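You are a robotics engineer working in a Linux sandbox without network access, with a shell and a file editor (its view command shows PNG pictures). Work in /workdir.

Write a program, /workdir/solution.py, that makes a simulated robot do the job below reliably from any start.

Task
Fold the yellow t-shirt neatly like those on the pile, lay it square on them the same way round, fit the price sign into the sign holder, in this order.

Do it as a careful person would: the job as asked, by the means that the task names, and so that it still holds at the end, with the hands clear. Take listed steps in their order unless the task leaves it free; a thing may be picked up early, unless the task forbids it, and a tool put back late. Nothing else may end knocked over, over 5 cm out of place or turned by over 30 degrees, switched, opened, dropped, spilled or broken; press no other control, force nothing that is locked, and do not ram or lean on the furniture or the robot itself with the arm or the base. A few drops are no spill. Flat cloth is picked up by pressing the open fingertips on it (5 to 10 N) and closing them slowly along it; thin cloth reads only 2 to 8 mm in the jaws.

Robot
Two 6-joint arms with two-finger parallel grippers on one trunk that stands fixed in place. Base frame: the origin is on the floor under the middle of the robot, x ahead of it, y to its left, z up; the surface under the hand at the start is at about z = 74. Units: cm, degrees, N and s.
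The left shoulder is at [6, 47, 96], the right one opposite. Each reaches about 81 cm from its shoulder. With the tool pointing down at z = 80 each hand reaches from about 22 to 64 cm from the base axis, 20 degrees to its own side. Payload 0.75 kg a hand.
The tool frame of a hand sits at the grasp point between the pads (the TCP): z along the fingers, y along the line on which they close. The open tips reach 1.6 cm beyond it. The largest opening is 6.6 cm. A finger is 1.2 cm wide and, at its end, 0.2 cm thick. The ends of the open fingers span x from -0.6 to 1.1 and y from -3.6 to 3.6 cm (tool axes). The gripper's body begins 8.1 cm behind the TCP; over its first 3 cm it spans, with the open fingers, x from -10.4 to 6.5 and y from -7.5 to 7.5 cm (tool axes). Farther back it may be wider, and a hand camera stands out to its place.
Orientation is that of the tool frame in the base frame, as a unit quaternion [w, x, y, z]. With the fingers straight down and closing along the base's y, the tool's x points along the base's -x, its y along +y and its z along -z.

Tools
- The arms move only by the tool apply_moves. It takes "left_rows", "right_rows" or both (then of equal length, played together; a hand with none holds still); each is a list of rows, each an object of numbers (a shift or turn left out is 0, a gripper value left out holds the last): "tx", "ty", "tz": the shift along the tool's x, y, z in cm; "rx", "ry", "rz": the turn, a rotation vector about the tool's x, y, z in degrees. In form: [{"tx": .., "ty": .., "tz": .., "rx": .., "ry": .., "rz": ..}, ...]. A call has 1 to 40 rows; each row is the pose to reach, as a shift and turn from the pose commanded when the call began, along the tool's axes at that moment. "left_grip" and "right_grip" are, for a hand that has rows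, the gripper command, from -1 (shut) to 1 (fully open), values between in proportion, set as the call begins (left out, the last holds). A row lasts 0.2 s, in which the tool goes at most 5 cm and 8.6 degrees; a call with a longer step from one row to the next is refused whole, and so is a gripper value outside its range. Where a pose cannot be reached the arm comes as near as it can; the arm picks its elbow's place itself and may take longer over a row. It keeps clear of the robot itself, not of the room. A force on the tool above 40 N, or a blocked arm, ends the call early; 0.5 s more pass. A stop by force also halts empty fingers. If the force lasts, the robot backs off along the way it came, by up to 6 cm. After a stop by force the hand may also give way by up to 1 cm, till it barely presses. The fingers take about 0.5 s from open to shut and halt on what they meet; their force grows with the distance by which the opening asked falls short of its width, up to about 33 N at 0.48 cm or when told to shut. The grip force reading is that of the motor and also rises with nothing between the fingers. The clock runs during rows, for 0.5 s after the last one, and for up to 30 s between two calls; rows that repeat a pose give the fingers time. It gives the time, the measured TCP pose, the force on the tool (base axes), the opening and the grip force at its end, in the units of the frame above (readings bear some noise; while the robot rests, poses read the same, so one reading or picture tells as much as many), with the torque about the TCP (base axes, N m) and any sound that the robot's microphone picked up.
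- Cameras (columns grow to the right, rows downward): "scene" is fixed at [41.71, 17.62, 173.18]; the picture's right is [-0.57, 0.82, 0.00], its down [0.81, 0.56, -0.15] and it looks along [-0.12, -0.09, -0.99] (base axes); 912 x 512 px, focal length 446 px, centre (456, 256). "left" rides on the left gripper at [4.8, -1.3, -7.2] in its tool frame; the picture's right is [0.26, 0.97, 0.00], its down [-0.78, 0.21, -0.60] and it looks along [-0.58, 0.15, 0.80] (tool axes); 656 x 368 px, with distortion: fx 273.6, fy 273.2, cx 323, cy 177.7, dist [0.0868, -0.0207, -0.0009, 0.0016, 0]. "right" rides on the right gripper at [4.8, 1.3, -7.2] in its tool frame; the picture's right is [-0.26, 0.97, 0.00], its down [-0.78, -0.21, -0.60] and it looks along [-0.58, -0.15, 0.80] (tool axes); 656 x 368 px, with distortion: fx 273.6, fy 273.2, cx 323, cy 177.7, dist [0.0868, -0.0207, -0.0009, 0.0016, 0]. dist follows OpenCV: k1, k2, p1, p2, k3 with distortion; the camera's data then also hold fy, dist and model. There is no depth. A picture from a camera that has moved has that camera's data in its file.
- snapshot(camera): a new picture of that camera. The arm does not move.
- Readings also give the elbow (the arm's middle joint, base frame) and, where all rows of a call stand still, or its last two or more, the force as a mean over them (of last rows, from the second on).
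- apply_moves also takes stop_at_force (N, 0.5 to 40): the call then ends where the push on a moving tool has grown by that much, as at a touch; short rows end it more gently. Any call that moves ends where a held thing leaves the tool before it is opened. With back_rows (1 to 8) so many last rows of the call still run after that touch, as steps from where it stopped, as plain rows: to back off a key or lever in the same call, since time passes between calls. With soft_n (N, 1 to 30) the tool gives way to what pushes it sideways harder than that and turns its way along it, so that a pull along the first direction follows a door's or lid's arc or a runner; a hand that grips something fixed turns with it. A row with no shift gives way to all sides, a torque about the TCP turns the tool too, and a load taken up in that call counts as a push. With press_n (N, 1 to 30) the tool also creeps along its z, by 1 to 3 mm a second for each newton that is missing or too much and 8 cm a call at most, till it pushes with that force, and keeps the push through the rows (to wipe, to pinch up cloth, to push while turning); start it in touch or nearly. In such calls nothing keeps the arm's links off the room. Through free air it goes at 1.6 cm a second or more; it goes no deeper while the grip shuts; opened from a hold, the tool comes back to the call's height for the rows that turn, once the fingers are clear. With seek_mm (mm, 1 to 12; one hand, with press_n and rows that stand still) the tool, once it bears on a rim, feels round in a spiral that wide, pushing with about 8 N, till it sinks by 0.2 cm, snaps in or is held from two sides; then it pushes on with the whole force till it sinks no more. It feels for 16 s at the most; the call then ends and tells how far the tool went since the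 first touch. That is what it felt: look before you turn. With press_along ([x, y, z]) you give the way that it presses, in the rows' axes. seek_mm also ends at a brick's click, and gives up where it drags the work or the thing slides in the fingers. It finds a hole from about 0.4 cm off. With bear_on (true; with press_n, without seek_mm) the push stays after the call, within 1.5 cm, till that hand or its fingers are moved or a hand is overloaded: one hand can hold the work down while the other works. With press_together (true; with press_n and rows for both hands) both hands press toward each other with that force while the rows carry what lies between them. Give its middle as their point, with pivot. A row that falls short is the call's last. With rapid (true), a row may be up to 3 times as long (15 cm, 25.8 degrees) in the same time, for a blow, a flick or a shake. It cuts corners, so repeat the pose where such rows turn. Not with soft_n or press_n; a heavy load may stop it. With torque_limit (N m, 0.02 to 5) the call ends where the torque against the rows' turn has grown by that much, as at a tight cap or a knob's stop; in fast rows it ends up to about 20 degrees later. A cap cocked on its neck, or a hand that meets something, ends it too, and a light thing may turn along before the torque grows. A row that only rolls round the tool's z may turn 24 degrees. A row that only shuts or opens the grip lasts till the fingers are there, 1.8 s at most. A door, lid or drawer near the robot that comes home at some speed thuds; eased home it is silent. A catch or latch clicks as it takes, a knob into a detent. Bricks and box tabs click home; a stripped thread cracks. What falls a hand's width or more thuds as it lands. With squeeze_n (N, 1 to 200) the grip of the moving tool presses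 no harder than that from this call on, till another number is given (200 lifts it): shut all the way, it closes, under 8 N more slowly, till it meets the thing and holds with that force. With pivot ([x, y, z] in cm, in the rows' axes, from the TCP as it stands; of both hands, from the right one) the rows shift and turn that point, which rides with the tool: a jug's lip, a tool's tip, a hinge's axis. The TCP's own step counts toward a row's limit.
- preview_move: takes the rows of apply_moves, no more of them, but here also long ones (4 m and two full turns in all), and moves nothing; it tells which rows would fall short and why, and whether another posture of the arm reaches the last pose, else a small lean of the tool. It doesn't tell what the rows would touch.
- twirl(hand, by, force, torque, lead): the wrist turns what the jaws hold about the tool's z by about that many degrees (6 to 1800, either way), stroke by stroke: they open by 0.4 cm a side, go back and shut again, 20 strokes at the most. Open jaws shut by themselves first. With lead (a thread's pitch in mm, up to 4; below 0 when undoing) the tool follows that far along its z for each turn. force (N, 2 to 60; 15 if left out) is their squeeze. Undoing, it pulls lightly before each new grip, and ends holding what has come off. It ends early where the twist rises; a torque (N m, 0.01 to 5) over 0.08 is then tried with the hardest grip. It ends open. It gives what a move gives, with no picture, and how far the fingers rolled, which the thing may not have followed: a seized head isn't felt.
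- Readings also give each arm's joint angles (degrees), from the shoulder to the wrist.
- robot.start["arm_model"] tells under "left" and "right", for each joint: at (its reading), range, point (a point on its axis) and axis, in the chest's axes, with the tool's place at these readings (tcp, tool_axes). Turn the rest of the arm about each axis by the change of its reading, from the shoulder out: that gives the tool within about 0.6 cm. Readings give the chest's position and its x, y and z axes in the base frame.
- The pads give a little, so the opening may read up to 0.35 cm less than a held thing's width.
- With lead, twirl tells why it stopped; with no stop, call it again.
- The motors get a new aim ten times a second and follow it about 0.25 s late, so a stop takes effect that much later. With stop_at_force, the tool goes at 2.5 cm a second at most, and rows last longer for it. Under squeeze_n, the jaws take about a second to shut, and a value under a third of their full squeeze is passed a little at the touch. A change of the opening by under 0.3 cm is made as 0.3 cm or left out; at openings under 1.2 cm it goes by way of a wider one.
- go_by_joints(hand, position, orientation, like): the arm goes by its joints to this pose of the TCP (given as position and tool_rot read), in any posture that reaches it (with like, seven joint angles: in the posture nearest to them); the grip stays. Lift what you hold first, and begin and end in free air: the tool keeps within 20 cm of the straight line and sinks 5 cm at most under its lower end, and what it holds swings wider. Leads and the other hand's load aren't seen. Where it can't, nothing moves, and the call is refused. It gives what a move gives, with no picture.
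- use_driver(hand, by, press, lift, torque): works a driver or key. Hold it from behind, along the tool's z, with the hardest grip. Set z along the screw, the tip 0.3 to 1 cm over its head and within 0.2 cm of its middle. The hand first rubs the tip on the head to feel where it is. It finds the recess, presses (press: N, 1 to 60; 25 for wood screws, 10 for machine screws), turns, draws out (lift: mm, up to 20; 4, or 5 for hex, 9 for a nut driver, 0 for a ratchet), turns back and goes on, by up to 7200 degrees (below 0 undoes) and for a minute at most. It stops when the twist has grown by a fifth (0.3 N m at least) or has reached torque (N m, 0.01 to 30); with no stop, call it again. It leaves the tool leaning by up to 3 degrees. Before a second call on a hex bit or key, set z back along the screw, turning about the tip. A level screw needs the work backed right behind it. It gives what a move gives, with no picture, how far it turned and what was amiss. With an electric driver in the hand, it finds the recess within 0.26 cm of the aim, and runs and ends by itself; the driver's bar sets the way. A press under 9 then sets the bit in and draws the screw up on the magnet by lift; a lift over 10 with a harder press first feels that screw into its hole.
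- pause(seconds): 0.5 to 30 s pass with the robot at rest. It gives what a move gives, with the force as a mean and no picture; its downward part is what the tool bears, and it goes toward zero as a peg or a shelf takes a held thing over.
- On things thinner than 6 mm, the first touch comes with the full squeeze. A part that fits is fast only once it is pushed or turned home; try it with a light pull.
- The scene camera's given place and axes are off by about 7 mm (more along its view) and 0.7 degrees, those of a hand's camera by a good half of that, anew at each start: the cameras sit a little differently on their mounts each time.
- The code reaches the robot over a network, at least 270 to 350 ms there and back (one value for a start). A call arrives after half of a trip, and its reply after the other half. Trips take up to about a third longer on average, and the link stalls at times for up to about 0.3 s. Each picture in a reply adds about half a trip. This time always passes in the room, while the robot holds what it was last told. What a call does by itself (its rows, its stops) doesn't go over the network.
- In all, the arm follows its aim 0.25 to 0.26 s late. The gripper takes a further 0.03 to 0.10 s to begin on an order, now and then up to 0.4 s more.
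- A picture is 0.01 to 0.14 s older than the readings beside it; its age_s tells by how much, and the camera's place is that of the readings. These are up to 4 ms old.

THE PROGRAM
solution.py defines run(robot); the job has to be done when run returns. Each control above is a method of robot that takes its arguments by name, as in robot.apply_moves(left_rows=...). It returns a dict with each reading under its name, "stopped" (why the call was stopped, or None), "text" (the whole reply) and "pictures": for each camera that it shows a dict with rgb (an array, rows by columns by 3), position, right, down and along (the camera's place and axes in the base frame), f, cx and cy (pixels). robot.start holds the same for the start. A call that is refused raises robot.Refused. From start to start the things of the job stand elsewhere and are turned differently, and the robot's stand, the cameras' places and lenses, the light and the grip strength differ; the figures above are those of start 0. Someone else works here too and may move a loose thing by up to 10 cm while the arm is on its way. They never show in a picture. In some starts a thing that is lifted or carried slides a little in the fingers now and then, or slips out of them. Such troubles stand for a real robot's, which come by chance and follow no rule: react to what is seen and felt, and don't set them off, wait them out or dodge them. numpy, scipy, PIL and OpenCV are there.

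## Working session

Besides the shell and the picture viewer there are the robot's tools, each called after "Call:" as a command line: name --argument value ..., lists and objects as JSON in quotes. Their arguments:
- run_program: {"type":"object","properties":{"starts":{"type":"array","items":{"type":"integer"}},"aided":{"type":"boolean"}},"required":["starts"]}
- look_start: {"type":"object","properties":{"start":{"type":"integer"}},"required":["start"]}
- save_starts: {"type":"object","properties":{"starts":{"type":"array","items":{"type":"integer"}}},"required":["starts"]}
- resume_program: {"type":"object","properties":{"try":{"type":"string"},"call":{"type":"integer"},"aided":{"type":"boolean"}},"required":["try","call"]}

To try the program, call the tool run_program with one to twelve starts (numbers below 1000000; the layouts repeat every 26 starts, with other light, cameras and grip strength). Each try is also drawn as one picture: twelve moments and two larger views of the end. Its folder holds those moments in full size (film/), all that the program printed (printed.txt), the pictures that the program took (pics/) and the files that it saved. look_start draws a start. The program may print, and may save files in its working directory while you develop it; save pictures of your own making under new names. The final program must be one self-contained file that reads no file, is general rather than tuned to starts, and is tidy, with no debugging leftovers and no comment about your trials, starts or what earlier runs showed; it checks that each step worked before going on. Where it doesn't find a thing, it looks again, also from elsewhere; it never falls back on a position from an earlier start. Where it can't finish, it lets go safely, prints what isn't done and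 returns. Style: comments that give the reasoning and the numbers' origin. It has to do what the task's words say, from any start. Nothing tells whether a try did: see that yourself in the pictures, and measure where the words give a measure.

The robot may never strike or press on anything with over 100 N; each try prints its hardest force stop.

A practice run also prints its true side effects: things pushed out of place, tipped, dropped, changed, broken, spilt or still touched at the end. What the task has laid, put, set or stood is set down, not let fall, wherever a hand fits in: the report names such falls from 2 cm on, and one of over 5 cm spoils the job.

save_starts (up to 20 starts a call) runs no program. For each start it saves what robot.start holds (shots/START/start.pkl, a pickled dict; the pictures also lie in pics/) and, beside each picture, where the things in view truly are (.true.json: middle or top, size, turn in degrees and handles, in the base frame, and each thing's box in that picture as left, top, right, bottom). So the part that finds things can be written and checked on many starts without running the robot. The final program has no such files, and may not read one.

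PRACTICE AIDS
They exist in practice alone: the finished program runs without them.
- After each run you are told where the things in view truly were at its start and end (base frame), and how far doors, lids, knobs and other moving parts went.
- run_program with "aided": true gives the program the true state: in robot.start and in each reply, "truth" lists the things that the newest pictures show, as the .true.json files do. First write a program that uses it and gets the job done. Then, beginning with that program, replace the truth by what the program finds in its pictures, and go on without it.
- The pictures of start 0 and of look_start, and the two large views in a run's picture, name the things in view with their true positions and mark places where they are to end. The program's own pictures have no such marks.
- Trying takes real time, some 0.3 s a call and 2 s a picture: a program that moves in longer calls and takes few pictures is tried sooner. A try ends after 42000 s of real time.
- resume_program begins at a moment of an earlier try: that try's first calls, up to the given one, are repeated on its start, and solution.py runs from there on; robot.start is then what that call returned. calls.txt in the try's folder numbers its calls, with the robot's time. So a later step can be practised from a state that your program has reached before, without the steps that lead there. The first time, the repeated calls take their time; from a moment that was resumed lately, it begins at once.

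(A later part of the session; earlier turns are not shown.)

```bash
cd /workdir; cat src/p1*.py src/p2*.py
```

```text
"""Fold the yellow t-shirt, lay it on the pile, then fit the price sign into its holder.

Units are cm, degrees and N, in the base frame. A "heading" is an angle about the vertical,
0 being straight ahead.
"""
import copy
from typing import NamedTuple

import cv2
import numpy as np
from scipy import ndimage
from scipy.optimize import least_squares, minimize
from scipy.spatial.transform import Rotation as Rot

TABLE = 74.0
HANDS = ("left", "right")
SHOULDER = {"left": np.array([6.0, 47.0, 96.0]), "right": np.array([6.0, -47.0, 96.0])}
UP = np.array([0.0, 0.0, 1.0])
TIP = 1.6                       # the fingertips' reach beyond the TCP

# Sizes of the things, as measured on them.
PILE_LONG, PILE_WIDE, PILE_TOP = 22.9, 18.9, 78.2
STACK_TOP = 81.5                # with the folded shirt on it
SIGN_WIDE, SIGN_THICK, SIGN_HIGH = 5.0, 1.2, 5.0
HOLDER_LONG, HOLDER_WIDE, HOLDER_TOP = 8.1, 4.3, 76.0
SLOT_FLOOR = 74.6
MAY_STAY = (3.6, 22.0)          # a pile moved and turned by less is safely within 5 cm and 30 degrees

# The shirt is doubled across first, on the pile. Both long folds then come from one move: it hangs
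# from its right crease and is laid on the pile again with a turn of direction at the left crease.
HALF = 22.1                     # from the hem to the pinches that leave the hem level with the shoulders
NECK = 21.8                     # from the cross fold to the neck then
SEAM = 13.8                     # from the middle to the pinches at the side seams
SLEEVE = 22.3                   # from the middle to the pinches at the sleeves' ends
SPREAD_FROM = (-1.0, -2.5)      # the hands' line, about the hem: it lands that much ahead and to the left
CREASE = 7.7                    # from the middle to the long folds, which bulge by 1.7 cm more
NEAR_PINCH, FAR_PINCH = 2.0, 19.0   # from the cross fold to the left and the right hand's pinch
TRAIL = 25.5                    # the doubled shirt is laid over this way, so that it trails flat
DOUBLED = (-10.9, CREASE - 4.5)  # its fold's middle on the pile: both pinches have the pile under them


class Trouble(Exception):
    """A step did not work; the message says what was seen or felt."""


# ---------------------------------------------------------------- geometry

def vec(*values):
    return np.array(values, float)


def at(point, z):
    """The point moved to height z."""
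    return vec(point[0], point[1], z)


def unit(v):
    return v / np.linalg.norm(v)


def way(heading):
    angle = np.radians(heading)
    return np.stack([np.cos(angle), np.sin(angle), 0 * angle], -1)


def heading_of(v):
    return np.degrees(np.arctan2(v[..., 1], v[..., 0]))


def wrap(angle):
    return (angle + 180) % 360 - 180


def nearest_turn(angle, target, period=180):
    """The angle, plus whole periods, that is nearest to the target."""
    return angle + period * round((target - angle) / period)


def ramp(x, zero, one):
    return np.clip((x - zero) / (one - zero), 0, 1)


def combinations(*ranges):
    return np.stack(np.meshgrid(*ranges, indexing="ij"), -1).reshape(-1, len(ranges)).astype(float)


class Place:
    """A point on the table with a heading: the frame in which a flat thing is described."""

    def __init__(self, origin, heading):
        self.origin, self.heading = at(origin, 0), float(heading)
        self.ahead, self.left = way(heading), way(heading + 90)

    def __call__(self, ahead, left=0.0, z=0.0):
        return self.origin + self.ahead * ahead + self.left * left + UP * z

    def to_base(self, points):
        return self.origin + points @ np.array([self.ahead, self.left, UP])

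    def to_own(self, points):
        return (points - self.origin) @ np.array([self.ahead, self.left, UP]).T

    def gap(self, other):
        """How far another place is from this one, and by how much it is turned."""
        return np.linalg.norm(other.origin - self.origin), abs(wrap(other.heading - self.heading))

    def near(self, other, cm, degrees):
        return bool(np.all(np.array(self.gap(other)) <= (cm, degrees)))

    def outside(self, points, long, wide):
        """How far points lie outside a rectangle about the origin; negative within it."""
        own = np.abs(self.to_own(points))
        return np.maximum(own[..., 0] - long / 2, own[..., 1] - wide / 2)


# ---------------------------------------------------------------- arms

UPPER_ARM, FOREARM, HAND = 30.59, 30.0, 20.0      # from the robot's arm model


def aim(heading, tilt=0.0):
    """The tool pointing down, then tipped toward the heading; its jaws close level, across it."""
    z = way(heading) * np.sin(np.radians(tilt)) - UP * np.cos(np.radians(tilt))
    y = way(heading + 90)
    return Rot.from_matrix(np.stack([np.cross(y, z), y, z], 1))


def bearing(hand, point):
    return heading_of(point - SHOULDER[hand])


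def distance(hand, points):
    return np.linalg.norm((points - SHOULDER[hand])[..., :2], axis=-1)


def reach(z, tilt=None):
    """How far from its shoulder a hand gets at height z, with that tilt or else with the best.

    The shoulder's stop leaves the elbow 30.23 out and at z = 100.65 at the lowest.
    """
    if tilt is None:
        return 30.23 + np.sqrt(np.maximum((FOREARM + HAND) ** 2 - (z - 100.65) ** 2, 0))
    t = np.radians(tilt)
    return 30.23 + HAND * np.sin(t) + np.sqrt(np.maximum(FOREARM ** 2 - (z + HAND * np.cos(t) - 100.65) ** 2, 0))


def forearm(hand, point, turn):
    """For a pose of the tool: the reach to spare (cm) and the direction of the forearm."""
    wrist = point - HAND * turn.apply(UP) - SHOULDER[hand]
    out, span = np.hypot(*wrist[:2]), np.linalg.norm(wrist)
    rise = np.arctan2(wrist[2], out)
    straight = UPPER_ARM + FOREARM
    spare = straight - span if rise > np.radians(8.75) else FOREARM - np.hypot(out - 30.23, wrist[2] - 4.65)
    span = min(span, straight - 0.01)
    rise += np.arccos((UPPER_ARM ** 2 + span ** 2 - FOREARM ** 2) / (2 * UPPER_ARM * span))
    return spare, unit(wrist - UPPER_ARM * (unit(at(wrist, 0)) * np.cos(rise) + UP * np.sin(rise)))


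def posture(hand, point, turn):
    """The reach to spare (cm) and the bend of the wrist (degrees, below 0 if bent upward)."""
    spare, direction = forearm(hand, point, turn)
    along = turn.apply(UP)
    bend = np.degrees(np.arccos(np.clip(direction @ along, -1, 1)))
    return spare, np.copysign(bend, np.cross(direction, along) @ way(bearing(hand, point) + 90))


def swung(pose, pivot, axis, angle):
    turn = Rot.from_rotvec(axis * angle, degrees=True)
    return pivot + turn.apply(pose[0] - pivot), turn * pose[1]


def rolled(hand, pose, angle):
    """The pose after a turn of the forearm about its length."""
    return swung(pose, pose[0] - HAND * pose[1].apply(UP), forearm(hand, *pose)[1], angle)


def true_pose(hand, read, errors):
    """Where a tool is that is read at a pose, given the errors (waist, forearm, x, y) of its arm."""
    point, turn = swung(rolled(hand, read, errors[1]), SHOULDER[hand], UP, errors[0])
    return point + at(errors[2:], 0), turn


def read_pose(hand, true, errors):
    return rolled(hand, swung((true[0] - at(errors[2:], 0), true[1]), SHOULDER[hand], UP, -errors[0]), -errors[1])


def leaned(hand, point, turn, spare=1.2, wish=0.0):
    """The pose, with the tool tipped away from the shoulder enough to reach the point, and on
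    to the lean wished for, as long as the wrist stays bent: a straight one may roll the forearm over."""
    axis = way(bearing(hand, point) - 90)
    for lean in np.arange(0, 125, 1.5):
        option = Rot.from_rotvec(axis * lean, degrees=True) * turn
        room, bend = posture(hand, point, option)
        if bend < 15 or (bend < 114 and room >= spare and lean >= wish):     # the wrist's stop is at 126
            break
    return point, option


def radial(hand, point, tilt=0.0, twist=0.0):
    """The easiest pose at a point: the tool in the arm's own plane, twisted about its length."""
    return leaned(hand, point, aim(bearing(hand, point) + twist), wish=tilt)


def carrying(hand, point, tilt=0.0, twist=0.0):
    """A pose for carrying cloth, aimed higher by the sag of the arm: 2 cm when it is stretched."""
    out = distance(hand, point)
    point = point + UP * 2 * ramp(out, 50, 78)
    point = point - way(bearing(hand, point)) * max(out - reach(point[2]) + 1, 0)
    return radial(hand, point, tilt, np.clip(twist, -110, 110))


def touching(point, heading, tilt):
    """The pose in which both fingertips rest on a surface at that point."""
    turn = aim(heading, tilt)
    return point - TIP * turn.apply(UP) + UP * 0.5 * np.sin(np.radians(tilt)), turn


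def level(hand, point, heading, least=0.0):
    """Heading and tilt for fingertips resting at a point, as near as can be to the heading wished
    for or its opposite. Beyond 50 degrees of tilt the hand's camera would touch the surface."""
    outward, options = bearing(hand, point), []
    for heading in np.linspace(nearest_turn(heading, outward), outward, 9):
        for tilt in np.arange(least, 48, 2.5):
            spare, bend = posture(hand, *touching(point, heading, tilt))
            if spare >= 1 and abs(bend) > 12:
                return heading, tilt
            options.append((spare, heading, tilt))
    return max(options)[1:]


def between(hand, a, b, share):
    """A pose on the way from a to b. Lean and twist are blended as seen from the arm's plane,
    for a nearly straight wrist that has to lean sideways makes the forearm roll over."""
    def parts(point, turn):
        own = Rot.from_euler("z", -bearing(hand, point), degrees=True) * turn * aim(0).inv()
        x, y, z = own.apply(UP)
        lean = vec(-y, x, 0) * np.arccos(np.clip(z, -1, 1)) / max(np.hypot(x, y), 1e-9)
        return lean + UP * (Rot.from_rotvec(lean).inv() * own).as_rotvec()[2]

    point = a[0] + (b[0] - a[0]) * share
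    mixed = parts(*a) * (1 - share) + parts(*b) * share
    return point, (Rot.from_euler("z", bearing(hand, point), degrees=True) * Rot.from_rotvec(at(mixed, 0))
                   * Rot.from_rotvec(UP * mixed[2]) * aim(0))


class Arms:
    """Moves the hands through poses (point, rotation) given in the base frame."""

    def __init__(self, robot):
        self.robot, self.reply = robot, robot.start
        self.errors = {hand: np.zeros(4) for hand in HANDS}
        self.aimed = {hand: self.pose(hand) for hand in HANDS}

    def reading(self, hand):
        w, x, y, z = self.reply[hand + "_tool_rot"]
        return np.array(self.reply[hand + "_position"], float), Rot.from_quat([x, y, z, w])

    def pose(self, hand):
        return true_pose(hand, self.reading(hand), self.errors[hand])

    def told(self, hand, pose):
        return read_pose(hand, pose, self.errors[hand])

    def set_errors(self, hand, errors):
        self.aimed[hand] = true_pose(hand, self.told(hand, self.aimed[hand]), errors)
        self.errors[hand] = errors

    def tip(self, hand):
        point, turn = self.pose(hand)
        return point + TIP * turn.apply(UP)

    def lag(self, hand):
        """Where the hand is, less where it is told to be: the soft joints trail and sag."""
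        return self.pose(hand)[0] - self.aimed[hand][0]

    def opening(self, hand):
        return self.reply[hand + "_opening"]

    def play(self, rows, jaws=None, **options):
        """One row for each pose, jaws being openings in cm. True if all rows ran to their end."""
        for first in range(0, len(next(iter(rows.values()))), 40):
            call = {hand + "_grip": float(np.clip(width / 3.3 - 1, -1, 1)) for hand, width in (jaws or {}).items()}
            for hand, poses in rows.items():
                origin, axes = self.told(hand, self.aimed[hand])
                steps = [[*axes.inv().apply(point - origin), *(axes.inv() * turn).as_rotvec(degrees=True)]
                         for point, turn in (self.told(hand, pose) for pose in poses[first:first + 40])]
                call[hand + "_rows"] = [dict(zip(("tx", "ty", "tz", "rx", "ry", "rz"), np.round(step, 3).tolist()))
                                        for step in steps]
            self.reply = self.robot.apply_moves(**call, **options)
            cut = bool(self.reply["stopped"]) or "out of reach" in self.reply["text"]
            for hand, poses in rows.items():
                self.aimed[hand] = poses[first:first + 40][-1]
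            self.note(rows)  #DEV
            for hand in rows:
                if cut or "press_n" in options or "soft_n" in options:
                    self.aimed[hand] = self.pose(hand)
            if cut:
                return False
        return True

    def cut_up(self, routes, step, keep_in_reach):
        rows = {hand: [] for hand in routes}
        last = dict(self.aimed)
        for goals in zip(*routes.values()):
            goals = dict(zip(routes, goals))
            # A row may turn by 8.6 degrees at most.
            count = max(max(np.linalg.norm(point - last[hand][0]) / step,
                            np.degrees((last[hand][1].inv() * turn).magnitude()) / 7.5)
                        for hand, (point, turn) in goals.items())
            count = max(1, int(np.ceil(count - 1e-6)))
            for hand, goal in goals.items():
                for i in range(1, count):
                    pose = between(hand, last[hand], goal, i / count)
                    short = keep_in_reach and posture(hand, *pose)[0] < 0.8
                    rows[hand].append(leaned(hand, *pose, spare=0.8) if short else pose)
                rows[hand].append(goal)
            last.update(goals)
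        return rows

    def move(self, routes, jaws=None, step=4.5, hold=0, **options):
        """Take each hand along its list of poses, in rows of that step, then hold for some rows.

        A call ends at a row that falls short, so the rest is sent again; not so after a collision.
        """
        routes = self.cut_up(routes, step, True)
        for attempt in range(5):
            rows = self.cut_up(routes, step, False)
            if self.play({hand: poses + poses[-1:] * hold for hand, poses in rows.items()}, jaws, **options):
                return True
            misses = sum(np.linalg.norm([point - self.pose(hand)[0] for point, _ in poses], axis=1)
                         for hand, poses in routes.items())
            rest = misses.argmin() + 2
            if self.reply["stopped"] or rest >= len(misses):
                break
            routes = {hand: poses[rest:] for hand, poses in routes.items()}
            for hand, poses in routes.items():
                if attempt and f"{hand} hand out of reach" in self.reply["text"] and poses[0][0][2] > 87:
                    self.jump(hand, poses[0])
        return False

    def go(self, hand, *poses, jaws=None, **options):
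        return self.move({hand: poses}, None if jaws is None else {hand: jaws}, **options)

    def settle(self, hand, pose, tries=3, **options):
        """Go to a pose, then aim past it by as much as the hand trails."""
        self.go(hand, pose, **options)
        for _ in range(tries):
            miss = pose[0] - self.pose(hand)[0]
            if np.linalg.norm(miss) < 0.15:
                break
            self.go(hand, (self.aimed[hand][0] + 0.8 * miss, pose[1]), hold=1)

    def touch_down(self, poses, jaws):
        """Bring the open fingertips from above to where they just touch, at these poses."""
        self.move({hand: [leaned(hand, point + UP * height, turn, 0.6) for height in (7, 2.4)]
                   for hand, (point, turn) in poses.items()}, jaws)
        self.move({hand: [(point - at(self.lag(hand), -0.3), turn)] for hand, (point, turn) in poses.items()}, step=0.8)

    def lift(self, hands, height, **options):
        return self.move({hand: [leaned(hand, self.aimed[hand][0] + UP * height, self.aimed[hand][1])] for hand in hands}, **options)

    def set_jaws(self, jaws, **options):
        return self.play({hand: [self.aimed[hand]] for hand in jaws}, jaws, **options)

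    def pressing(self, hand, force):
        """The options for a call that presses straight down."""
        return {"press_n": force, "press_along": self.aimed[hand][1].inv().apply(-UP).tolist()}

    def press(self, hand, force):
        """Press straight down, till the hand sinks no more."""
        for _ in range(3):
            before = self.pose(hand)[0][2]
            self.play({hand: [self.aimed[hand]] * 5}, **self.pressing(hand, force))
            if before - self.pose(hand)[0][2] < 0.9:
                return

    def jump(self, hand, pose):
        """Go by the joints, elbow up and forearm unrolled; this also frees a locked, straight arm."""
        point, turn = self.told(hand, pose)
        x, y, z, w = turn.as_quat().tolist()
        waist = bearing(hand, pose[0]) * (1 if hand == "right" else -1)
        try:
            self.reply = self.robot.go_by_joints(hand=hand, position=point.tolist(), orientation=[w, x, y, z],
                                                 like=[float(waist), 0, 0, 90, 0, float(posture(hand, *pose)[1]), 0])
        except self.robot.Refused:
            self.play(self.cut_up({hand: [pose]}, 4.5, True))
            return
        self.aimed[hand] = self.pose(hand) if self.reply["stopped"] else pose
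        self.note([hand])  #DEV

    def park(self, hands=HANDS):
        """Lift the hands and swing them out to the sides, out of the scene camera's view."""
        lifts = {hand: [leaned(hand, at(self.aimed[hand][0], max(self.aimed[hand][0][2], 96)), self.aimed[hand][1])]
                 for hand in hands if self.pose(hand)[0][2] < 95}
        if lifts:
            self.move(lifts)
        for hand in hands:
            pose = radial(hand, SHOULDER[hand] + way(30 if hand == "left" else -30) * 30 + UP * 14)
            if np.linalg.norm(self.pose(hand)[0] - pose[0]) > 5:
                self.jump(hand, pose)
```

```bash
cd /workdir; cat src/p3.py
```

```text
# ---------------------------------------------------------------- pictures

class Camera:
    """The camera of a picture, shifted and turned from where the picture says it is."""

    def __init__(self, picture, shift=np.zeros(3), turn=Rot.identity()):
        self.position = np.array(picture["position"], float) + shift
        self.axes = turn.apply([picture["right"], picture["down"], picture["along"]])
        self.focal = vec(picture["f"], picture.get("fy", picture["f"]))
        self.centre = vec(picture["cx"], picture["cy"])
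        self.dist = picture.get("dist")

    def project(self, points):
        own = (points - self.position) @ self.axes.T
        xy = own[..., :2] / np.maximum(own[..., 2:], 1e-3)
        if self.dist is not None:
            k1, k2, p1, p2, k3 = self.dist
            x, y = xy[..., 0], xy[..., 1]
            r2 = np.minimum(x * x + y * y, 3.0)       # the model folds back beyond the picture
            radial = 1 + k1 * r2 + k2 * r2 ** 2 + k3 * r2 ** 3
            xy = np.stack([x * radial + 2 * p1 * x * y + p2 * (r2 + 2 * x * x),
                           y * radial + p1 * (r2 + 2 * y * y) + 2 * p2 * x * y], -1)
        return xy * self.focal + self.centre


class View(Camera):
    """A picture, sorted into the colours of the job."""

    def __init__(self, picture, shift=np.zeros(3), turn=Rot.identity()):
        super().__init__(picture, shift, turn)
        # Colour ratios are taken relative to the green table's, which cancels the camera's
        # colour cast and most of the shadows.
        rgb = cv2.GaussianBlur(picture["rgb"].astype(np.float32), (0, 0), 0.7)
        r, g, b = np.moveaxis(np.log(rgb + 4), -1, 0)
        ratios = np.stack([r - g, b - g, g], -1)
        greenish = (r - g < -0.1) & (b - g < -0.05) & (rgb[..., 1] > 50)
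        table_colour = np.median(ratios[greenish], axis=0) if greenish.mean() > 0.02 else vec(-0.19, -0.25, 4.8)
        red, blue, light = np.moveaxis(ratios - table_colour, -1, 0).astype(np.float32)
        # Clusters as (red, blue): table (0, 0), cloth (0.4, -0.4), holder (0.7, -0.05), sign and
        # robot (0.3, 0.2), the print's mountain (0.1, 0.6) and sun (1.05, -0.15).
        neutral = ramp(blue + 0.5 * red, 0.08, 0.26) * ramp(red, 0.60, 0.45) * ramp(blue - red, 0.45, 0.30)
        self.maps = {
            "table": ramp(red, 0.26, 0.10) * ramp(red, -0.26, -0.16) * ramp(blue, 0.20, 0.10),
            "cloth": ramp(red, 0.12, 0.30) * ramp(blue + 1.3 * np.maximum(red - 0.42, 0), -0.05, -0.25),
            "holder": ramp(red, 0.25, 0.55) * ramp(blue, -0.32, -0.20) * ramp(light, -0.05, -0.25),
            "grey": neutral * ramp(light, 0.25, 0.05),
            "sign": ramp(red, 0.06, 0.24) * ramp(red, 0.60, 0.45) * ramp(blue, -0.15, -0.02) * ramp(light, -0.1, -0.4),
            "mountain": ramp(blue, 0.35, 0.50) * ramp(light, -1.0, -0.8),
            "sun": ramp(red, 0.75, 0.90) * ramp(light, -0.65, -0.50),
            "light": light,
        }

    def sample(self, colour, points):
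        """How much the picture shows of a colour at these points; NaN where they are out of view."""
        uv = self.project(points)
        return ndimage.map_coordinates(self.maps[colour], [uv[..., 1], uv[..., 0]], order=1, cval=np.nan)

    def sees(self, points):
        return ~np.isnan(self.sample("table", points))


class Chart:
    """A grid over the ground that the arms can reach, to see pictures as from straight above."""
    STEP = 0.25
    POINTS = np.stack(np.meshgrid(np.arange(15, 95, STEP), np.arange(-50, 75, STEP), 0.0, indexing="ij"), -1)[:, :, 0]

    @classmethod
    def of(cls, view, colour, z):
        return view.sample(colour, cls.POINTS + UP * z)

    @classmethod
    def cells(cls, points):
        cells = np.round((points - cls.POINTS[0, 0])[..., :2] / cls.STEP).astype(np.int32)
        return np.clip(cells, 0, np.array(cls.POINTS.shape[:2], np.int32) - 1)

    @classmethod
    def read(cls, chart, points):
        return chart[tuple(np.moveaxis(cls.cells(points), -1, 0))]

    @classmethod
    def blobs(cls, mask, least):
        """The connected parts of at least that area (cm2), each as its points, largest first."""
        labels, count = ndimage.label(mask)
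        sizes = np.bincount(labels.ravel(), minlength=count + 1) * cls.STEP ** 2
        return [cls.POINTS[labels == k] for k in np.argsort(-sizes) if k and sizes[k] >= least]


class Outline:
    """The edge of an upright prism, to be matched against the edge of a colour in a picture.

    corners run counter-clockwise in the thing's own frame. A side that faces the camera ends in
    the picture at the thing's foot, any other at its top.
    """

    def __init__(self, colour, corners, foot, top, closed=True, spacing=0.5):
        corners = np.array(corners, float)
        points, normals = [], []
        for a, b in list(zip(corners, np.roll(corners, -1, 0)))[:None if closed else -1]:
            count = max(1, round(np.linalg.norm(b - a) / spacing))
            points += [[*(a + (b - a) * (i + 0.5) / count), 0] for i in range(count)]
            normals += [unit(vec(b[1] - a[1], a[0] - b[0], 0))] * count
        self.colour, self.foot, self.top = colour, foot, top
        self.corners, self.points, self.normals = np.pad(corners, ((0, 0), (0, 1))), np.array(points), np.array(normals)

    def edge(self, view, place):
        """Points along the edge as the camera sees it, and the outward directions there."""
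        points = place.to_base(self.points)
        normals = place.to_base(self.normals) - place.origin
        points[:, 2] = np.where(np.sum((view.position - points) * normals, -1) > 0, self.foot, self.top)
        return points, normals

    def contrast(self, view, place, band):
        """Per edge point, the colour's share just inside minus just outside; NaN if unseen."""
        points, normals = self.edge(view, place)
        steps = np.array([-1, -0.6, -0.2, 0.2, 0.6, 1])[:, None, None] * band
        shares = view.sample(self.colour, points + normals * steps)
        return shares[:3].mean(0) - shares[3:].mean(0)

    def match(self, view, place, band):
        """The share of the edge that is in view, and its mean contrast there."""
        contrast = self.contrast(view, place, band)
        seen = ~np.isnan(contrast)
        return seen.mean(), contrast[seen].mean() if seen.any() else 0.0


class Block(Outline):
    """The outline of a small box, whose upright edges are a large part of what is seen."""

    def edge(self, view, place):
        rays = np.vstack([place.to_base(self.corners + UP * z) for z in (self.foot, self.top)]) - view.position
        level = view.position + rays * (self.top - view.position[2]) / rays[:, 2:]
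        hull = level[cv2.convexHull(level[:, :2].astype(np.float32), returnPoints=False).ravel()]
        sides = np.roll(hull, -1, 0) - hull
        lengths = np.linalg.norm(sides, axis=1)
        along = (np.arange(len(self.points)) + 0.5) / len(self.points) * lengths.sum()
        side = np.searchsorted(np.cumsum(lengths), along)
        ahead = sides[side] / lengths[side, None]
        return hull[side] + ahead * (along - (np.cumsum(lengths) - lengths)[side])[:, None], np.cross(ahead, UP)


def descend(cost, start, steps):
    start = np.array(start, float)
    simplex = np.vstack([start, start + np.diag(steps)])
    return minimize(cost, start, method="Nelder-Mead",
                    options={"initial_simplex": simplex, "xatol": 0.01, "fatol": 0.01})


def fit(view, outlines, guesses, bands):
    """The place, near one of the guesses, where the outlines match best; bands narrow in turn."""
    def cost(x, band):
        return -sum(np.nansum(outline.contrast(view, Place(x, x[2]), band)) for outline in outlines)

    size = np.linalg.norm(outlines[0].points, axis=1).mean()
    found = sorted(([*guess.origin[:2], guess.heading] for guess in guesses), key=lambda x: cost(x, bands[0]))[:4]
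    for band in bands:
        fits = [descend(lambda x: cost(x, band), x, [band, band, np.degrees(band / size)]) for x in found]
        found = [min(fits, key=lambda result: result.fun).x]
    return Place(found[0], found[0][2])


def box(long, wide):
    return [(-long / 2, -wide / 2), (long / 2, -wide / 2), (long / 2, wide / 2), (-long / 2, wide / 2)]


def mirrored(right_half):
    return right_half + [(ahead, -left) for ahead, left in right_half[::-1]]


def print_outlines(neck, z):
    """The sun and the blue mountain on the chest, for a shirt with its neck points that far ahead."""
    sun = [(neck - 12 + 1.5 * np.cos(a), -2.35 + 1.5 * np.sin(a)) for a in np.arange(12) * np.pi / 6]
    mountain = [(neck - 17.2, 0.3), (neck - 15.3, -0.6), (neck - 13, 1.0), (neck - 13, 2.4), (neck - 17.2, 5.2)]
    return [Outline("sun", sun, z, z), Outline("mountain", mountain, z, z)]


# A folded shirt from above, about the middle of its box, collar ahead.
FOLDED = mirrored([(-11, -4), (-10.3, -8.4), (0, -8.9), (8.8, -9), (9.6, -6.9), (11, -5.1), (9.9, -2)])
PILE_LOOK = [Outline("cloth", FOLDED, TABLE + 1, PILE_TOP - 0.3), *print_outlines(11, PILE_TOP)]
PACKET_LOOK = print_outlines(11, STACK_TOP)
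# The spread shirt's lower half, about the middle of its hem.
FLAT_LOOK = [Outline("cloth", [(20, 15.5), (0, 15.5), (0, -15.5), (20, -15.5)], TABLE, TABLE + 0.4, closed=False)]
# The print of the doubled shirt on the pile, about the middle of its fold.
DOUBLED_LOOK = print_outlines(NECK, PILE_TOP + 1)
HOLDER_LOOK = [Block("holder", box(HOLDER_LONG, HOLDER_WIDE), TABLE + 0.5, HOLDER_TOP, spacing=0.25)]
# The lower half of the standing sign mirrors the table's green.
SIGN_LOOK = [Block("sign", box(SIGN_WIDE, SIGN_THICK), TABLE + SIGN_HIGH / 2, TABLE + SIGN_HIGH, spacing=0.2)]
SEATED_SIGN_LOOK = [Block("sign", box(SIGN_WIDE, SIGN_THICK), SLOT_FLOOR + SIGN_HIGH - 1, SLOT_FLOOR + SIGN_HIGH, spacing=0.2)]
FALLEN_SIGN_LOOK = [Block("sign", box(SIGN_WIDE, SIGN_HIGH), TABLE + SIGN_THICK / 2, TABLE + SIGN_THICK, spacing=0.3)]


def fingertip_offset(view, empty, tip, along):
    """Where a picture shows the shut fingers' tip, less where it is read; None if it is hidden.

    The fingers are the grey wedge that the picture without hands doesn't show.
    """
    ray = tip - view.position
    place = Place(tip, heading_of(along - ray * along[2] / ray[2]))
    steps = np.arange(-6, 6, 0.1)
    own = np.stack(np.meshgrid(steps, steps, tip[2], indexing="ij"), -1)[:, :, 0]
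    points = place.to_base(own)
    labels, count = ndimage.label(ndimage.binary_opening(view.sample("grey", points) - empty.sample("grey", points) > 0.4))
    if not count:
        return None
    wedge = own[labels == np.bincount(labels.ravel())[1:].argmax() + 1]
    back = wedge[:, 0].max() - wedge[:, 0]
    end = wedge[back < 0.25].mean(0)
    # The wedge widens by 0.9 cm for each cm; the gripper's body, if it hides the tip, is blunt.
    widths = [np.ptp(wedge[back < depth, 1]) for depth in (0.55, 1.55)]
    if widths[0] > 1.3 or not 0.8 < widths[1] < 3 or not view.sees(place(end[0] + 1, end[1], tip[2])[None])[0]:
        return None
    return place(end[0] + 0.3, end[1]) - place.origin


def fit_errors(picture, sightings):
    """The errors of the scene camera (shift, turn) and of both arms, from sightings of fingertips.

    A sighting is (hand, pose as read, the tip's pixel). An arm's waist and forearm are read
    wrongly by angles that cancel at the tip when the tool points down, 64 cm from the waist's
    axis and 20 cm from the forearm's; with a straight wrist the tip is up to 3 cm off.
    """
    def misfit(x):
        camera = Camera(picture, x[:3], Rot.from_rotvec(x[3:6], degrees=True))
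        errors = dict(zip(HANDS, x[6:].reshape(2, 4)))
        terms = [x[:6] / vec(0.6, 0.6, 1.0, 0.6, 0.6, 0.6)]
        for waist, roll, dx, dy in errors.values():
            terms.append([waist / 1.3, (roll + 3.2 * waist) / 0.6, dx / 0.3, dy / 0.3])
        for hand, read, pixel in sightings:
            point, turn = true_pose(hand, read, errors[hand])
            tip = point + TIP * turn.apply(UP)
            off = (camera.project(tip) - pixel) / camera.focal * (camera.position - tip)[2] / 0.15
            terms.append(off / (1 + off @ off / 9) ** 0.25)       # a stray sighting counts less
        return np.concatenate(terms)

    x = least_squares(misfit, np.zeros(14)).x
    return (x[:3], Rot.from_rotvec(x[3:6], degrees=True)), dict(zip(HANDS, x[6:].reshape(2, 4)))


# ---------------------------------------------------------------- finding things

def table_top(view, z=TABLE):
    """The part of the chart at height z that has the table behind it."""
    green = Chart.blobs(Chart.of(view, "table", z) > 0.5, 30)
    mask = np.zeros(Chart.POINTS.shape[:2], np.uint8)
    if green:
        cells = Chart.cells(np.vstack([part for part in green if len(part) > len(green[0]) / 8]))
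        cv2.fillConvexPoly(mask, cv2.convexHull(cells[:, ::-1].copy()), 1)
    return mask > 0


def best_small_thing(view, looks, blobs, band):
    """Fit each look to each blob. Gives the place and look that stand out best, or None."""
    found = []
    for blob in blobs:
        for look in looks:
            place = fit(view, look, [Place(blob.mean(0), heading) for heading in range(0, 180, 15)], (2 * band, band))
            seen, contrast = look[0].match(view, place, 2 * band)
            points, normals = look[0].edge(view, place)
            on_table = np.nanmean(view.sample("table", points + normals)) if seen else 0
            if seen > 0.7 and contrast > 0.48 and on_table > 0.4:
                found.append((contrast + 0.3 * on_table, place, look))
    return max(found, key=lambda option: option[0])[1:] if found else None


def find_holder(view):
    brown = ndimage.binary_opening(Chart.of(view, "holder", HOLDER_TOP) > 0.5) & table_top(view, HOLDER_TOP)
    brown &= distance("right", Chart.POINTS) < 85
    blobs = [blob for blob in Chart.blobs(brown, 8) if len(blob) * Chart.STEP ** 2 < 70]
    found = best_small_thing(view, [HOLDER_LOOK], blobs, 0.4)
    return found and Place(found[0].origin, nearest_turn(found[0].heading, 90))


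def fit_closely(view, look, place):
    """A small thing near that place in a hand camera's picture, or None. Its size there tells how
    far behind its given place the camera is."""
    guesses = [Place(place(ahead, left), place.heading) for ahead in np.arange(-2, 2.1) for left in np.arange(-2, 2.1, 0.5)]
    found = []
    for back in np.arange(-1, 3.1, 0.5):
        moved = copy.copy(view)
        moved.position = view.position - back * view.axes[2]
        place = fit(moved, look, guesses, (0.6, 0.3, 0.15))
        seen, contrast = look[0].match(moved, place, 0.3)
        if seen > 0.5 and contrast > 0.28:
            found.append((contrast, back, place))
    log('CLOSE', sorted(found)[-1:])  #DEV
    return max(found)[2] if found else None


def top_edge(view, lying):
    """The fallen sign's place, headed to its top edge: its pale text lies nearer to that."""
    own = combinations(*[np.arange(-2.1, 2.11, 0.05)] * 2, [TABLE + SIGN_THICK])
    light = np.nan_to_num(view.sample("light", lying.to_base(own)), nan=-9)
    text = own[light > (np.median(light) + np.percentile(light, 98)) / 2].mean(0)
    log('TEXT', lying, text)  #DEV
    return Place(lying.origin, lying.heading + nearest_turn(0, heading_of(text), 90))


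def find_sign(view, holder):
    """The sign's place and whether it stands; None if it isn't seen."""
    dark = (Chart.of(view, "sign", TABLE + 4) > 0.5) & ndimage.binary_erosion(table_top(view, TABLE + 4), iterations=2)
    dark &= (holder.outside(Chart.POINTS, HOLDER_LONG, HOLDER_WIDE) > 0) & (distance("right", Chart.POINTS) < 85)
    blobs = [blob for blob in Chart.blobs(ndimage.binary_opening(dark), 2.5) if len(blob) * Chart.STEP ** 2 < 45]
    found = best_small_thing(view, [SIGN_LOOK, FALLEN_SIGN_LOOK], blobs, 0.35)
    return found and (Place(found[0].origin, nearest_turn(found[0].heading, holder.heading)), found[1] is SIGN_LOOK)


def find_pile(view, near=None):
    """The pile's place, collar ahead: anywhere, or within 12 cm of where it was."""
    cloth = ndimage.binary_fill_holes(Chart.of(view, "cloth", PILE_TOP) > 0.5)
    spots = Chart.POINTS[::8, ::8][ndimage.binary_dilation(cloth, iterations=16)[::8, ::8]]
    headings = range(-180, 180, 12) if near is None else near.heading + np.arange(-36, 37, 12)
    suns = [blob.mean(0) for blob in Chart.blobs(Chart.of(view, "sun", PILE_TOP) > 0.5, 2) if len(blob) < 300]
    guesses = [Place(sun + way(heading) + 2.35 * way(heading + 90), heading) for sun in suns for heading in headings]
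    guesses += [Place(spot, heading) for spot in spots for heading in headings if abs(wrap(heading)) < 50]
    guesses = [guess for guess in guesses if near is None or np.linalg.norm(guess.origin - near.origin) < 12]
    if not guesses:
        return None
    place = fit(view, PILE_LOOK, guesses, (2, 1, 0.5))
    seen, contrast = PILE_LOOK[0].match(view, place, 1)
    log('   FIND PILE', place, seen, contrast)  #DEV
    return place if seen > 0.3 and contrast > 0.4 else None


class Likeness:
    """How the pile with the shirt on it looked at a known place, to find it again after a push."""
    POINTS = combinations(np.arange(-15, 15.1, 0.5), np.arange(-13, 13.1, 0.5), [STACK_TOP - 0.5])

    def __init__(self, view, place):
        self.colours = self.read(view, place)

    def read(self, view, place):
        return np.array([view.sample(colour, place.to_base(self.POINTS)) for colour in ("cloth", "sun", "mountain")])

    def misfit(self, view, x):
        errors = np.sum((self.read(view, Place(x, x[2])) - self.colours) ** 2 * vec(1, 3, 3)[:, None], 0)
        return 1.0 if np.isnan(errors).mean() > 0.65 else np.nanmean(errors)

    def find(self, view, near):
        guesses = ([*guess.origin[:2], guess.heading] for guess in around(near, 12, 18))
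        best = min((descend(lambda x: self.misfit(view, x), x, (1, 1, 4))
                    for x in sorted(guesses, key=lambda x: self.misfit(view, x))[:4]), key=lambda result: result.fun)
        log('   LIKENESS', best.x, best.fun)  #DEV
        return Place(best.x, best.x[2]) if best.fun < 0.12 else None


def around(place, spread, turn):
    """Places within that many cm and degrees of a place."""
    steps = np.arange(-spread, spread + 0.1, 2)
    return [Place(place(ahead, left), place.heading + angle)
            for ahead in steps for left in steps for angle in np.arange(-turn, turn + 0.1, 6)]


def loose_cloth(view, pile):
    """The points of the table that the loose shirt covers in the picture, or None."""
    cloth = ndimage.binary_opening(ndimage.binary_fill_holes(Chart.of(view, "cloth", TABLE) > 0.5), iterations=2)
    hidden = np.zeros(cloth.shape, np.uint8)
    corners = np.pad(box(PILE_LONG + 2, PILE_WIDE + 2), ((0, 0), (0, 1)))
    rays = np.vstack([pile.to_base(corners + UP * z) for z in (TABLE, PILE_TOP)]) - view.position
    shadow = view.position + rays * (TABLE - view.position[2]) / rays[:, 2:]
    cv2.fillConvexPoly(hidden, cv2.convexHull(Chart.cells(shadow)[:, ::-1].copy()), 1)
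    blobs = Chart.blobs(cloth & (hidden == 0) & table_top(view), 25)
    return blobs[0] if blobs else None


def sleeve_ends(cloth, skew=0.0):
    """The right and the left sleeve's end: the two points of the cloth that lie farthest apart.

    With a skew, the right one is the outermost in a direction turned by that angle.
    """
    hull = cloth[cv2.convexHull(cloth[:, :2].astype(np.float32), returnPoints=False).ravel()]
    gaps = np.linalg.norm(hull[:, None] - hull, axis=-1)
    right, left = sorted(hull[list(np.unravel_index(gaps.argmax(), gaps.shape))], key=lambda end: end[1])
    return hull[(hull @ way(heading_of(right - left) + skew)).argmax()], left


def whole_in_view(view, cloth):
    return all(view.sees(cloth + way(heading) * 1.5 + UP * TABLE).all() for heading in (0, 90, 180, 270))


def blob_near(view, colour, z, point, radius):
    """The largest patch of a colour whose middle is near a point, or None."""
    blobs = Chart.blobs(Chart.of(view, colour, z) > 0.5, 2)
    return next((blob for blob in blobs if np.linalg.norm(blob.mean(0) - at(point, 0)) < radius), None)


def find_flat(view, guess):
    """The middle of the line for the cross fold, if the shirt lies spread out about there."""
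    hem = fit(view, FLAT_LOOK, around(Place(guess(-HALF), guess.heading), 8, 18), (2, 1, 0.5))
    seen, contrast = FLAT_LOOK[0].match(view, hem, 1)
    mountain = blob_near(view, "mountain", TABLE + 1, hem(27, 2.5), 7)
    covered = 1 - np.mean(view.sample("table", hem.to_base(combinations((8, 16, 24, 27), range(-10, 11, 5), [TABLE]))) > 0.5)
    log('FLAT', guess, hem, seen, contrast, covered, None if mountain is None else np.percentile(hem.to_own(mountain)[:, :2], [5, 50], axis=0).ravel())  #DEV
    if seen < 0.5 or contrast < 0.4 or covered < 0.9:
        return None
    if mountain is None:
        # The shoulders, which were not held up, may lie flopped over the print. A shirt that is
        # rolled up hides it too, but is short and lies askew.
        line = Place(hem(HALF), hem.heading)
        return line if guess.to_own(line.origin)[0] < 5.5 and guess.gap(line)[1] < 14 else None
    # The mountain's foot is 25.5 cm from the hem, unless the hem is tucked under.
    tucked = 25.5 - np.percentile(hem.to_own(mountain)[:, 0], 5)
    return Place(hem(HALF - tucked * (tucked > 1.5)), hem.heading)


def find_doubled(view, guess):
    """The middle of the fold, if the shirt lies doubled about there."""
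    chest = fit(view, DOUBLED_LOOK, around(guess, 4, 12), (2, 1, 0.5))
    fold = Place(chest(NECK - 14) - guess.ahead * (NECK - 14), guess.heading)
    seen, contrast = DOUBLED_LOOK[1].match(view, chest, 1)
    log('DOUBLED', guess, fold, guess.to_own(fold.origin)[:2], chest.heading - fold.heading, seen, contrast)  #DEV
    return fold if seen > 0.5 and contrast > 0.3 and guess.gap(fold)[0] < 4 else None
```

```bash
cd /workdir; cat src/p4.py
```

```text
# ---------------------------------------------------------------- planning

RUN_UP = 2.8                    # a push starts this far from the pile, clear of the shirt's edge


def offsets(heading, aheads, lefts):
    """Offsets in a thing's frame as an array that can be added to many origins at once."""
    points = [way(heading) * ahead + way(heading + 90) * left for ahead in aheads for left in lefts]
    return np.reshape(points, (len(points), -1, 3))


def rotated(points, headings):
    return way(headings) * points[..., :1] + way(headings + 90) * points[..., 1:2]


def follow(pile, contacts, shifts, inertia):
    """The pile's origins and headings at five stages, as a point of it is moved by each shift.

    Moved off its middle it swings round; inertia (cm2) tells how little, as measured.
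    """
    headings, stages = np.full(len(shifts), pile.heading), []
    for share in np.linspace(0.2, 1, 5):
        levers = rotated(contacts, headings)
        headings = headings + np.degrees(np.cross(levers, shifts / 5)[:, 2] / (inertia + np.sum(levers ** 2, 1)))
        stages.append((pile.to_base(contacts) + shifts * share - rotated(contacts, headings), headings))
    return stages


class Stroke(NamedTuple):
    """A straight move of one hand that takes the pile along, to that place."""
    hand: str
    start: np.ndarray
    shift: np.ndarray
    heading: float
    pile: Place


class Room:
    """The table and what stands on it: tells where the shirt can be laid and pinched."""
    GRID = np.stack(np.meshgrid(np.arange(20.0, 72), np.arange(-25.0, 52), 0.0, indexing="ij"), -1).reshape(-1, 3)

    def __init__(self, view, holder, sign, pile):
        self.holder, (self.sign, self.sign_stands), self.pile = holder, sign, pile
        table = table_top(view)
        self.edge = Chart.POINTS[table][:, 0].min()
        self.unseen = ~view.sees(Chart.POINTS + UP * TABLE)
        self.off_table = ~table & ~self.unseen
        cloth = ndimage.binary_dilation(ndimage.binary_fill_holes(Chart.of(view, "cloth", TABLE) > 0.5), iterations=8)
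        clutter = table & ~cloth & (Chart.of(view, "table", TABLE) < 0.3) & (self.to_pile(Chart.POINTS) > 2)
        clutter &= (self.to_holder(Chart.POINTS) > 3) & (self.to_sign(Chart.POINTS) > 4)
        clutter = ndimage.binary_opening(clutter, iterations=5)
        self.gaps = ndimage.distance_transform_edt(~clutter) * Chart.STEP if clutter.any() else np.full(table.shape, 99.0)

    def with_things(self, **places):
        room = copy.copy(self)
        vars(room).update(places)
        return room

    def to_pile(self, points):
        return self.pile.outside(points, PILE_LONG, PILE_WIDE)

    def to_holder(self, points):
        return self.holder.outside(points, HOLDER_LONG, HOLDER_WIDE)

    def to_sign(self, points):
        return np.linalg.norm((points - self.sign.origin)[..., :2], axis=-1) - SIGN_WIDE / 2

    def to_clutter(self, points):
        return Chart.read(self.gaps, points)

    def height(self, points, margin=0.0):
        """The top of whatever is at these points, or within the margin of them."""
        return np.select([self.to_clutter(points) <= margin, self.to_sign(points) < margin,
                          self.to_pile(points) < margin, self.to_holder(points) < margin],
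                         [TABLE + 10, TABLE + SIGN_HIGH, PILE_TOP, HOLDER_TOP], TABLE)

    def pinch_room(self, hand, points):
        """The room to spare (cm) for a pinch at these points; below 0 there is none."""
        surface = np.where(self.to_pile(points) < 0, PILE_TOP, TABLE)
        out = distance(hand, points)
        back = (SHOULDER[hand] - points) * vec(1, 1, 0) / out[..., None]
        best = -9.0
        for tilt in (0, 20, 30, 40, 47):
            sin, cos = np.sin(np.radians(tilt)), np.cos(np.radians(tilt))
            z = surface + TIP * cos + 0.5 * sin
            spare = reach(z, tilt) + TIP * sin - out - 1.3
            for behind in (8.1, 11.1):            # the gripper's body, 6.5 cm deep, must clear things
                under = points + back * ((behind + TIP) * sin + 6.5 * cos)
                spare = np.where(z + behind * cos - 6.5 * sin < self.height(under, 2.5) + 1, -9, spare)
            best = np.maximum(best, spare)
        return np.minimum.reduce([best, np.abs(self.to_pile(points)) - 3.5, self.to_holder(points) - 4.5,
                                  self.to_sign(points) - 8, self.to_clutter(points) - 6,
                                  points[..., 0] - self.edge - 3, out - 24])

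    def heap_place(self):
        """Where the heap's right sleeve should be pinched, with the heap to the left of it."""
        body = self.GRID + offsets(0, (-7, 7), (7, 14, 21))
        spare = np.minimum.reduce([self.pinch_room("right", self.GRID), self.pinch_room("left", self.GRID + way(80) * 21),
                                   self.to_pile(self.GRID) - 3.5, self.to_pile(body).min(0),
                                   self.to_holder(body).min(0), body[..., 0].min(0) - self.edge])
        cost = np.linalg.norm(self.GRID - vec(self.edge + 12, 14, 0), axis=1) - 5 * np.minimum(spare, 3)
        return self.GRID[(cost + 30 * Chart.read(self.unseen, body).mean(0)).argmin()]

    def flat_place(self):
        """The cost of the best place for the spread shirt, and that place: the middle of its hem."""
        right_room = np.minimum(self.pinch_room("right", self.GRID), self.to_pile(self.GRID) - 3.5)
        seams, right_room, options = self.GRID[right_room > -2], right_room[right_room > -2], []
        for heading in range(-75, 21, 5):
            u, v = way(heading), way(heading + 90)
            hem = seams + v * SEAM - u * HALF
            hands = hem + u * SPREAD_FROM[0] + v * SPREAD_FROM[1]
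            body = hem + offsets(heading, (0, 7, 14, 22), (-16, -8, 0, 8, 16))
            overhang = self.edge - body[..., 0].min(0)
            spare = np.minimum.reduce([
                right_room, self.pinch_room("left", seams + 2 * SEAM * v), self.to_pile(body).min(0) - 1,
                self.to_holder(body).min(0) - 1, 8 - overhang, hem[:, 0] - self.edge - 3, body[..., 0].min(0) - 22,
                self.to_clutter(hem + offsets(heading, (0, 16, 32), (-20, 0, 20))).min(0) - 2,
                self.to_sign(hands + offsets(heading, (22, 31), (-SLEEVE, -10, 0))).min(0) - 7,
                reach(108) - 1 - distance("right", hands - 3 * u - SLEEVE * v),
                reach(82) - distance("left", hands + 30 * u + SLEEVE * v)])
            cost = (-3 * np.minimum(spare, 2.5) - 10 * np.minimum(spare, 0) + 0.5 * np.maximum(overhang, 0)
                    + 6 * Chart.read(self.unseen, body).mean(0) + abs(heading) / 30)
            options.append((cost.min(), heading, Place(hem[cost.argmin()], heading)))
        return min(options)[::2]

    def doubled_cost(self):
        """How near the doubled shirt comes to other things as it is laid on the pile."""
        swept = Place(self.pile(*DOUBLED), self.pile.heading).to_base(combinations((-2, 8, 16, 24), range(-24, 25, 4), [0]))
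        return 3 * max(3 - self.to_sign(swept).min(), 0) + max(1 - self.to_clutter(swept).min(), 0)

    @staticmethod
    def lay_cost(origins, headings):
        """How ill the hands would reach a pile at these places, to lay the shirt on it."""
        def spare(hand, ahead, left, longest):
            return longest - distance(hand, origins + rotated(vec(DOUBLED[0] + ahead, left), headings))

        spares = [spare("left", TRAIL, DOUBLED[1] + SEAM, reach(101)), spare("right", TRAIL, DOUBLED[1] - SEAM, reach(104))]
        for hand, along in (("right", FAR_PINCH), ("left", NEAR_PINCH)):
            spares += [spare(hand, along, -6.5, reach(83, 55)), spare(hand, along, 9.6, reach(94)), spare(hand, along, -6, reach(115))]
        # An arm that comes along the crease is in the other hand's way.
        crossing = bearing("right", origins + rotated(vec(6, -CREASE), headings)) - headings
        least = np.minimum.reduce(spares)
        return np.maximum(1.5 - least, 0) + 6 * np.maximum(-least, 0) + np.maximum(22 - crossing, 0) ** 2 / 20

    def keeps_clear(self, stages):
        """Whether the pile passes these stages without meeting anything or leaving the table."""
        def gaps(origins, headings):
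            rim = origins + np.vstack([offsets(headings, np.linspace(-11.4, 11.4, 9), (-9.4, 9.4)),
                                       offsets(headings, (-11.4, 11.4), np.linspace(-7, 7, 7))])
            return np.minimum.reduce([self.to_holder(rim), self.to_sign(rim) - 2, self.to_clutter(rim) - 1]).min(0)

        least = min(0.6, gaps(self.pile.origin, self.pile.heading)[0])
        origins, headings = stages[-1]
        on_table = ~Chart.read(self.off_table, origins + offsets(headings, (-8, 8), (-6, 6))).any(0)
        return on_table & np.all([gaps(*stage) >= least for stage in stages], 0)

    def push_home(self, home):
        """The push on a side of the pile that brings it nearest to its home, or None.

        The fingers slide along a side with little friction, so pushes are square to it and short.
        """
        normals, asides, lengths = combinations((0, -90, 90), np.arange(-7, 7.1, 1), range(2, 8)).T
        inward, levers = self.pile.heading + normals, way(normals + 90) * asides[:, None]
        starts = self.pile.to_base(levers - way(normals) * vec(PILE_LONG, PILE_WIDE, 0) / 2)
        shifts = way(inward) * lengths[:, None]
        stages = follow(self.pile, levers, shifts, 75)
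        origins, headings = stages[-1]
        misses = np.hypot(np.linalg.norm(origins - home.origin, axis=1), wrap(headings - home.heading) / 6)
        free, options = self.keeps_clear(stages), []
        for hand in HANDS:
            # The gripper's body clears the packet if it points at the side to within 35 degrees.
            tool = inward + np.clip(wrap(bearing(hand, starts) - inward), -35, 35)
            behind = starts - RUN_UP * way(inward) - way(tool) * vec(0, 2, 5, 9)[:, None, None]
            good = free & (distance(hand, starts + shifts - 15 * way(tool)) < 57.5) & (np.abs(wrap(tool - bearing(hand, starts))) < 45)
            good &= (self.to_holder(behind[:2]).min(0) > 1.8) & (self.to_sign(behind).min(0) > 5) & (self.to_clutter(behind).min(0) > 6)
            cost = np.where(good, misses + np.abs(asides) / 10, np.inf)
            k = cost.argmin()
            options.append((cost[k], Stroke(hand, starts[k], shifts[k], tool[k], Place(origins[k], headings[k]))))
        cost, stroke = min(options, key=lambda option: option[0])
        return stroke if cost < np.hypot(*home.gap(self.pile) / vec(1, 6)) - 0.3 else None

    def return_cost(self, home):
        """Grows with the number of pushes that take the pile home from here."""
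        room = self
        for count in range(5):
            if home.near(room.pile, *MAY_STAY):
                return 1.2 * count
            stroke = room.push_home(home)
            if stroke is None:
                break
            room = room.with_things(pile=stroke.pile)
        return 8 if home.near(room.pile, 4.2, 25) else 30

    def cost(self, home):
        """How hard the job is with the pile where it stands."""
        return self.lay_cost(self.pile.origin, self.pile.heading) + self.flat_place()[0] + self.doubled_cost() + self.return_cost(home)

    def plan(self, home, drags=2):
        """The cost of the best plan with up to so many drags of the pile, and its first drag or None."""
        table = combinations(range(-6, 7, 3), (-5, -2.5, 0, 2.5, 5), [0], np.arange(-18, 5, 1.5), np.arange(-21, 19, 1.5), [0])
        contacts, shifts = table[:, :3], table[:, 3:]
        stages, starts = follow(self.pile, contacts, shifts, 144), self.pile.to_base(contacts)
        origins, headings = stages[-1]
        outs = np.array([np.maximum(distance(hand, starts), distance(hand, starts + shifts)) for hand in HANDS])
        away = np.maximum(np.linalg.norm(origins - home.origin, axis=1) / MAY_STAY[0], np.abs(wrap(headings - home.heading)) / MAY_STAY[1])
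        effort = (2 + 0.2 * np.linalg.norm(shifts, axis=1) + 0.15 * np.linalg.norm(contacts, axis=1) + 1.5 * (away > 0.85)
                  + 2 * np.maximum(outs.min(0) - 72, 0) + 99 * (outs.min(0) > reach(PILE_TOP + TIP, 47) + 0.3) + 99 * ~self.keeps_clear(stages))
        costs, strokes = effort + self.lay_cost(origins, headings), []
        for _ in range(6):
            k = costs.argmin()
            hand = HANDS[outs[:, k].argmin()]
            strokes.append((effort[k], Stroke(hand, starts[k], shifts[k], bearing(hand, starts[k]), Place(origins[k], headings[k]))))
            costs[np.linalg.norm(origins - origins[k], axis=1) < 3] = np.inf
        plans = [(self.cost(home), None)] + [(cost + self.with_things(pile=stroke.pile).cost(home), stroke) for cost, stroke in strokes]
        if drags > 1 and min(plan[0] for plan in plans) > 12:
            plans += [(cost + self.with_things(pile=stroke.pile).plan(home, 1)[0], stroke) for cost, stroke in strokes]
        return min(plans, key=lambda plan: plan[0])

    def ease(self, pose):
        """The room to spare (cm; 10 degrees count as 1) for the right hand in a pose near the table."""
        point, turn = pose
        spare, bend = posture("right", point, turn)
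        body = point + turn.apply(combinations((-10.4, -2, 6.5), (-7.5, 0, 7.5), [-8.1]))
        tops = np.where(self.to_pile(body) < 1, STACK_TOP, self.with_things(sign=self.pile).height(body, 1))
        twist = wrap(heading_of(turn.apply([0, 1, 0])) - 90 - bearing("right", point))
        return min(spare - 0.5, (bend - 20) / 10, (114 - bend) / 10, (160 - abs(twist)) / 10,
                   distance("right", point - HAND * turn.apply(UP)) - 22, (body[:, 2] - tops).min() - 0.5)

    def sign_aside(self):
        """A place for the sign that is out of the way: at the table's edge, to the holder's right."""
        return Place(vec(self.edge + 4.5, self.holder.origin[1] - 12, 0), self.holder.heading)
```

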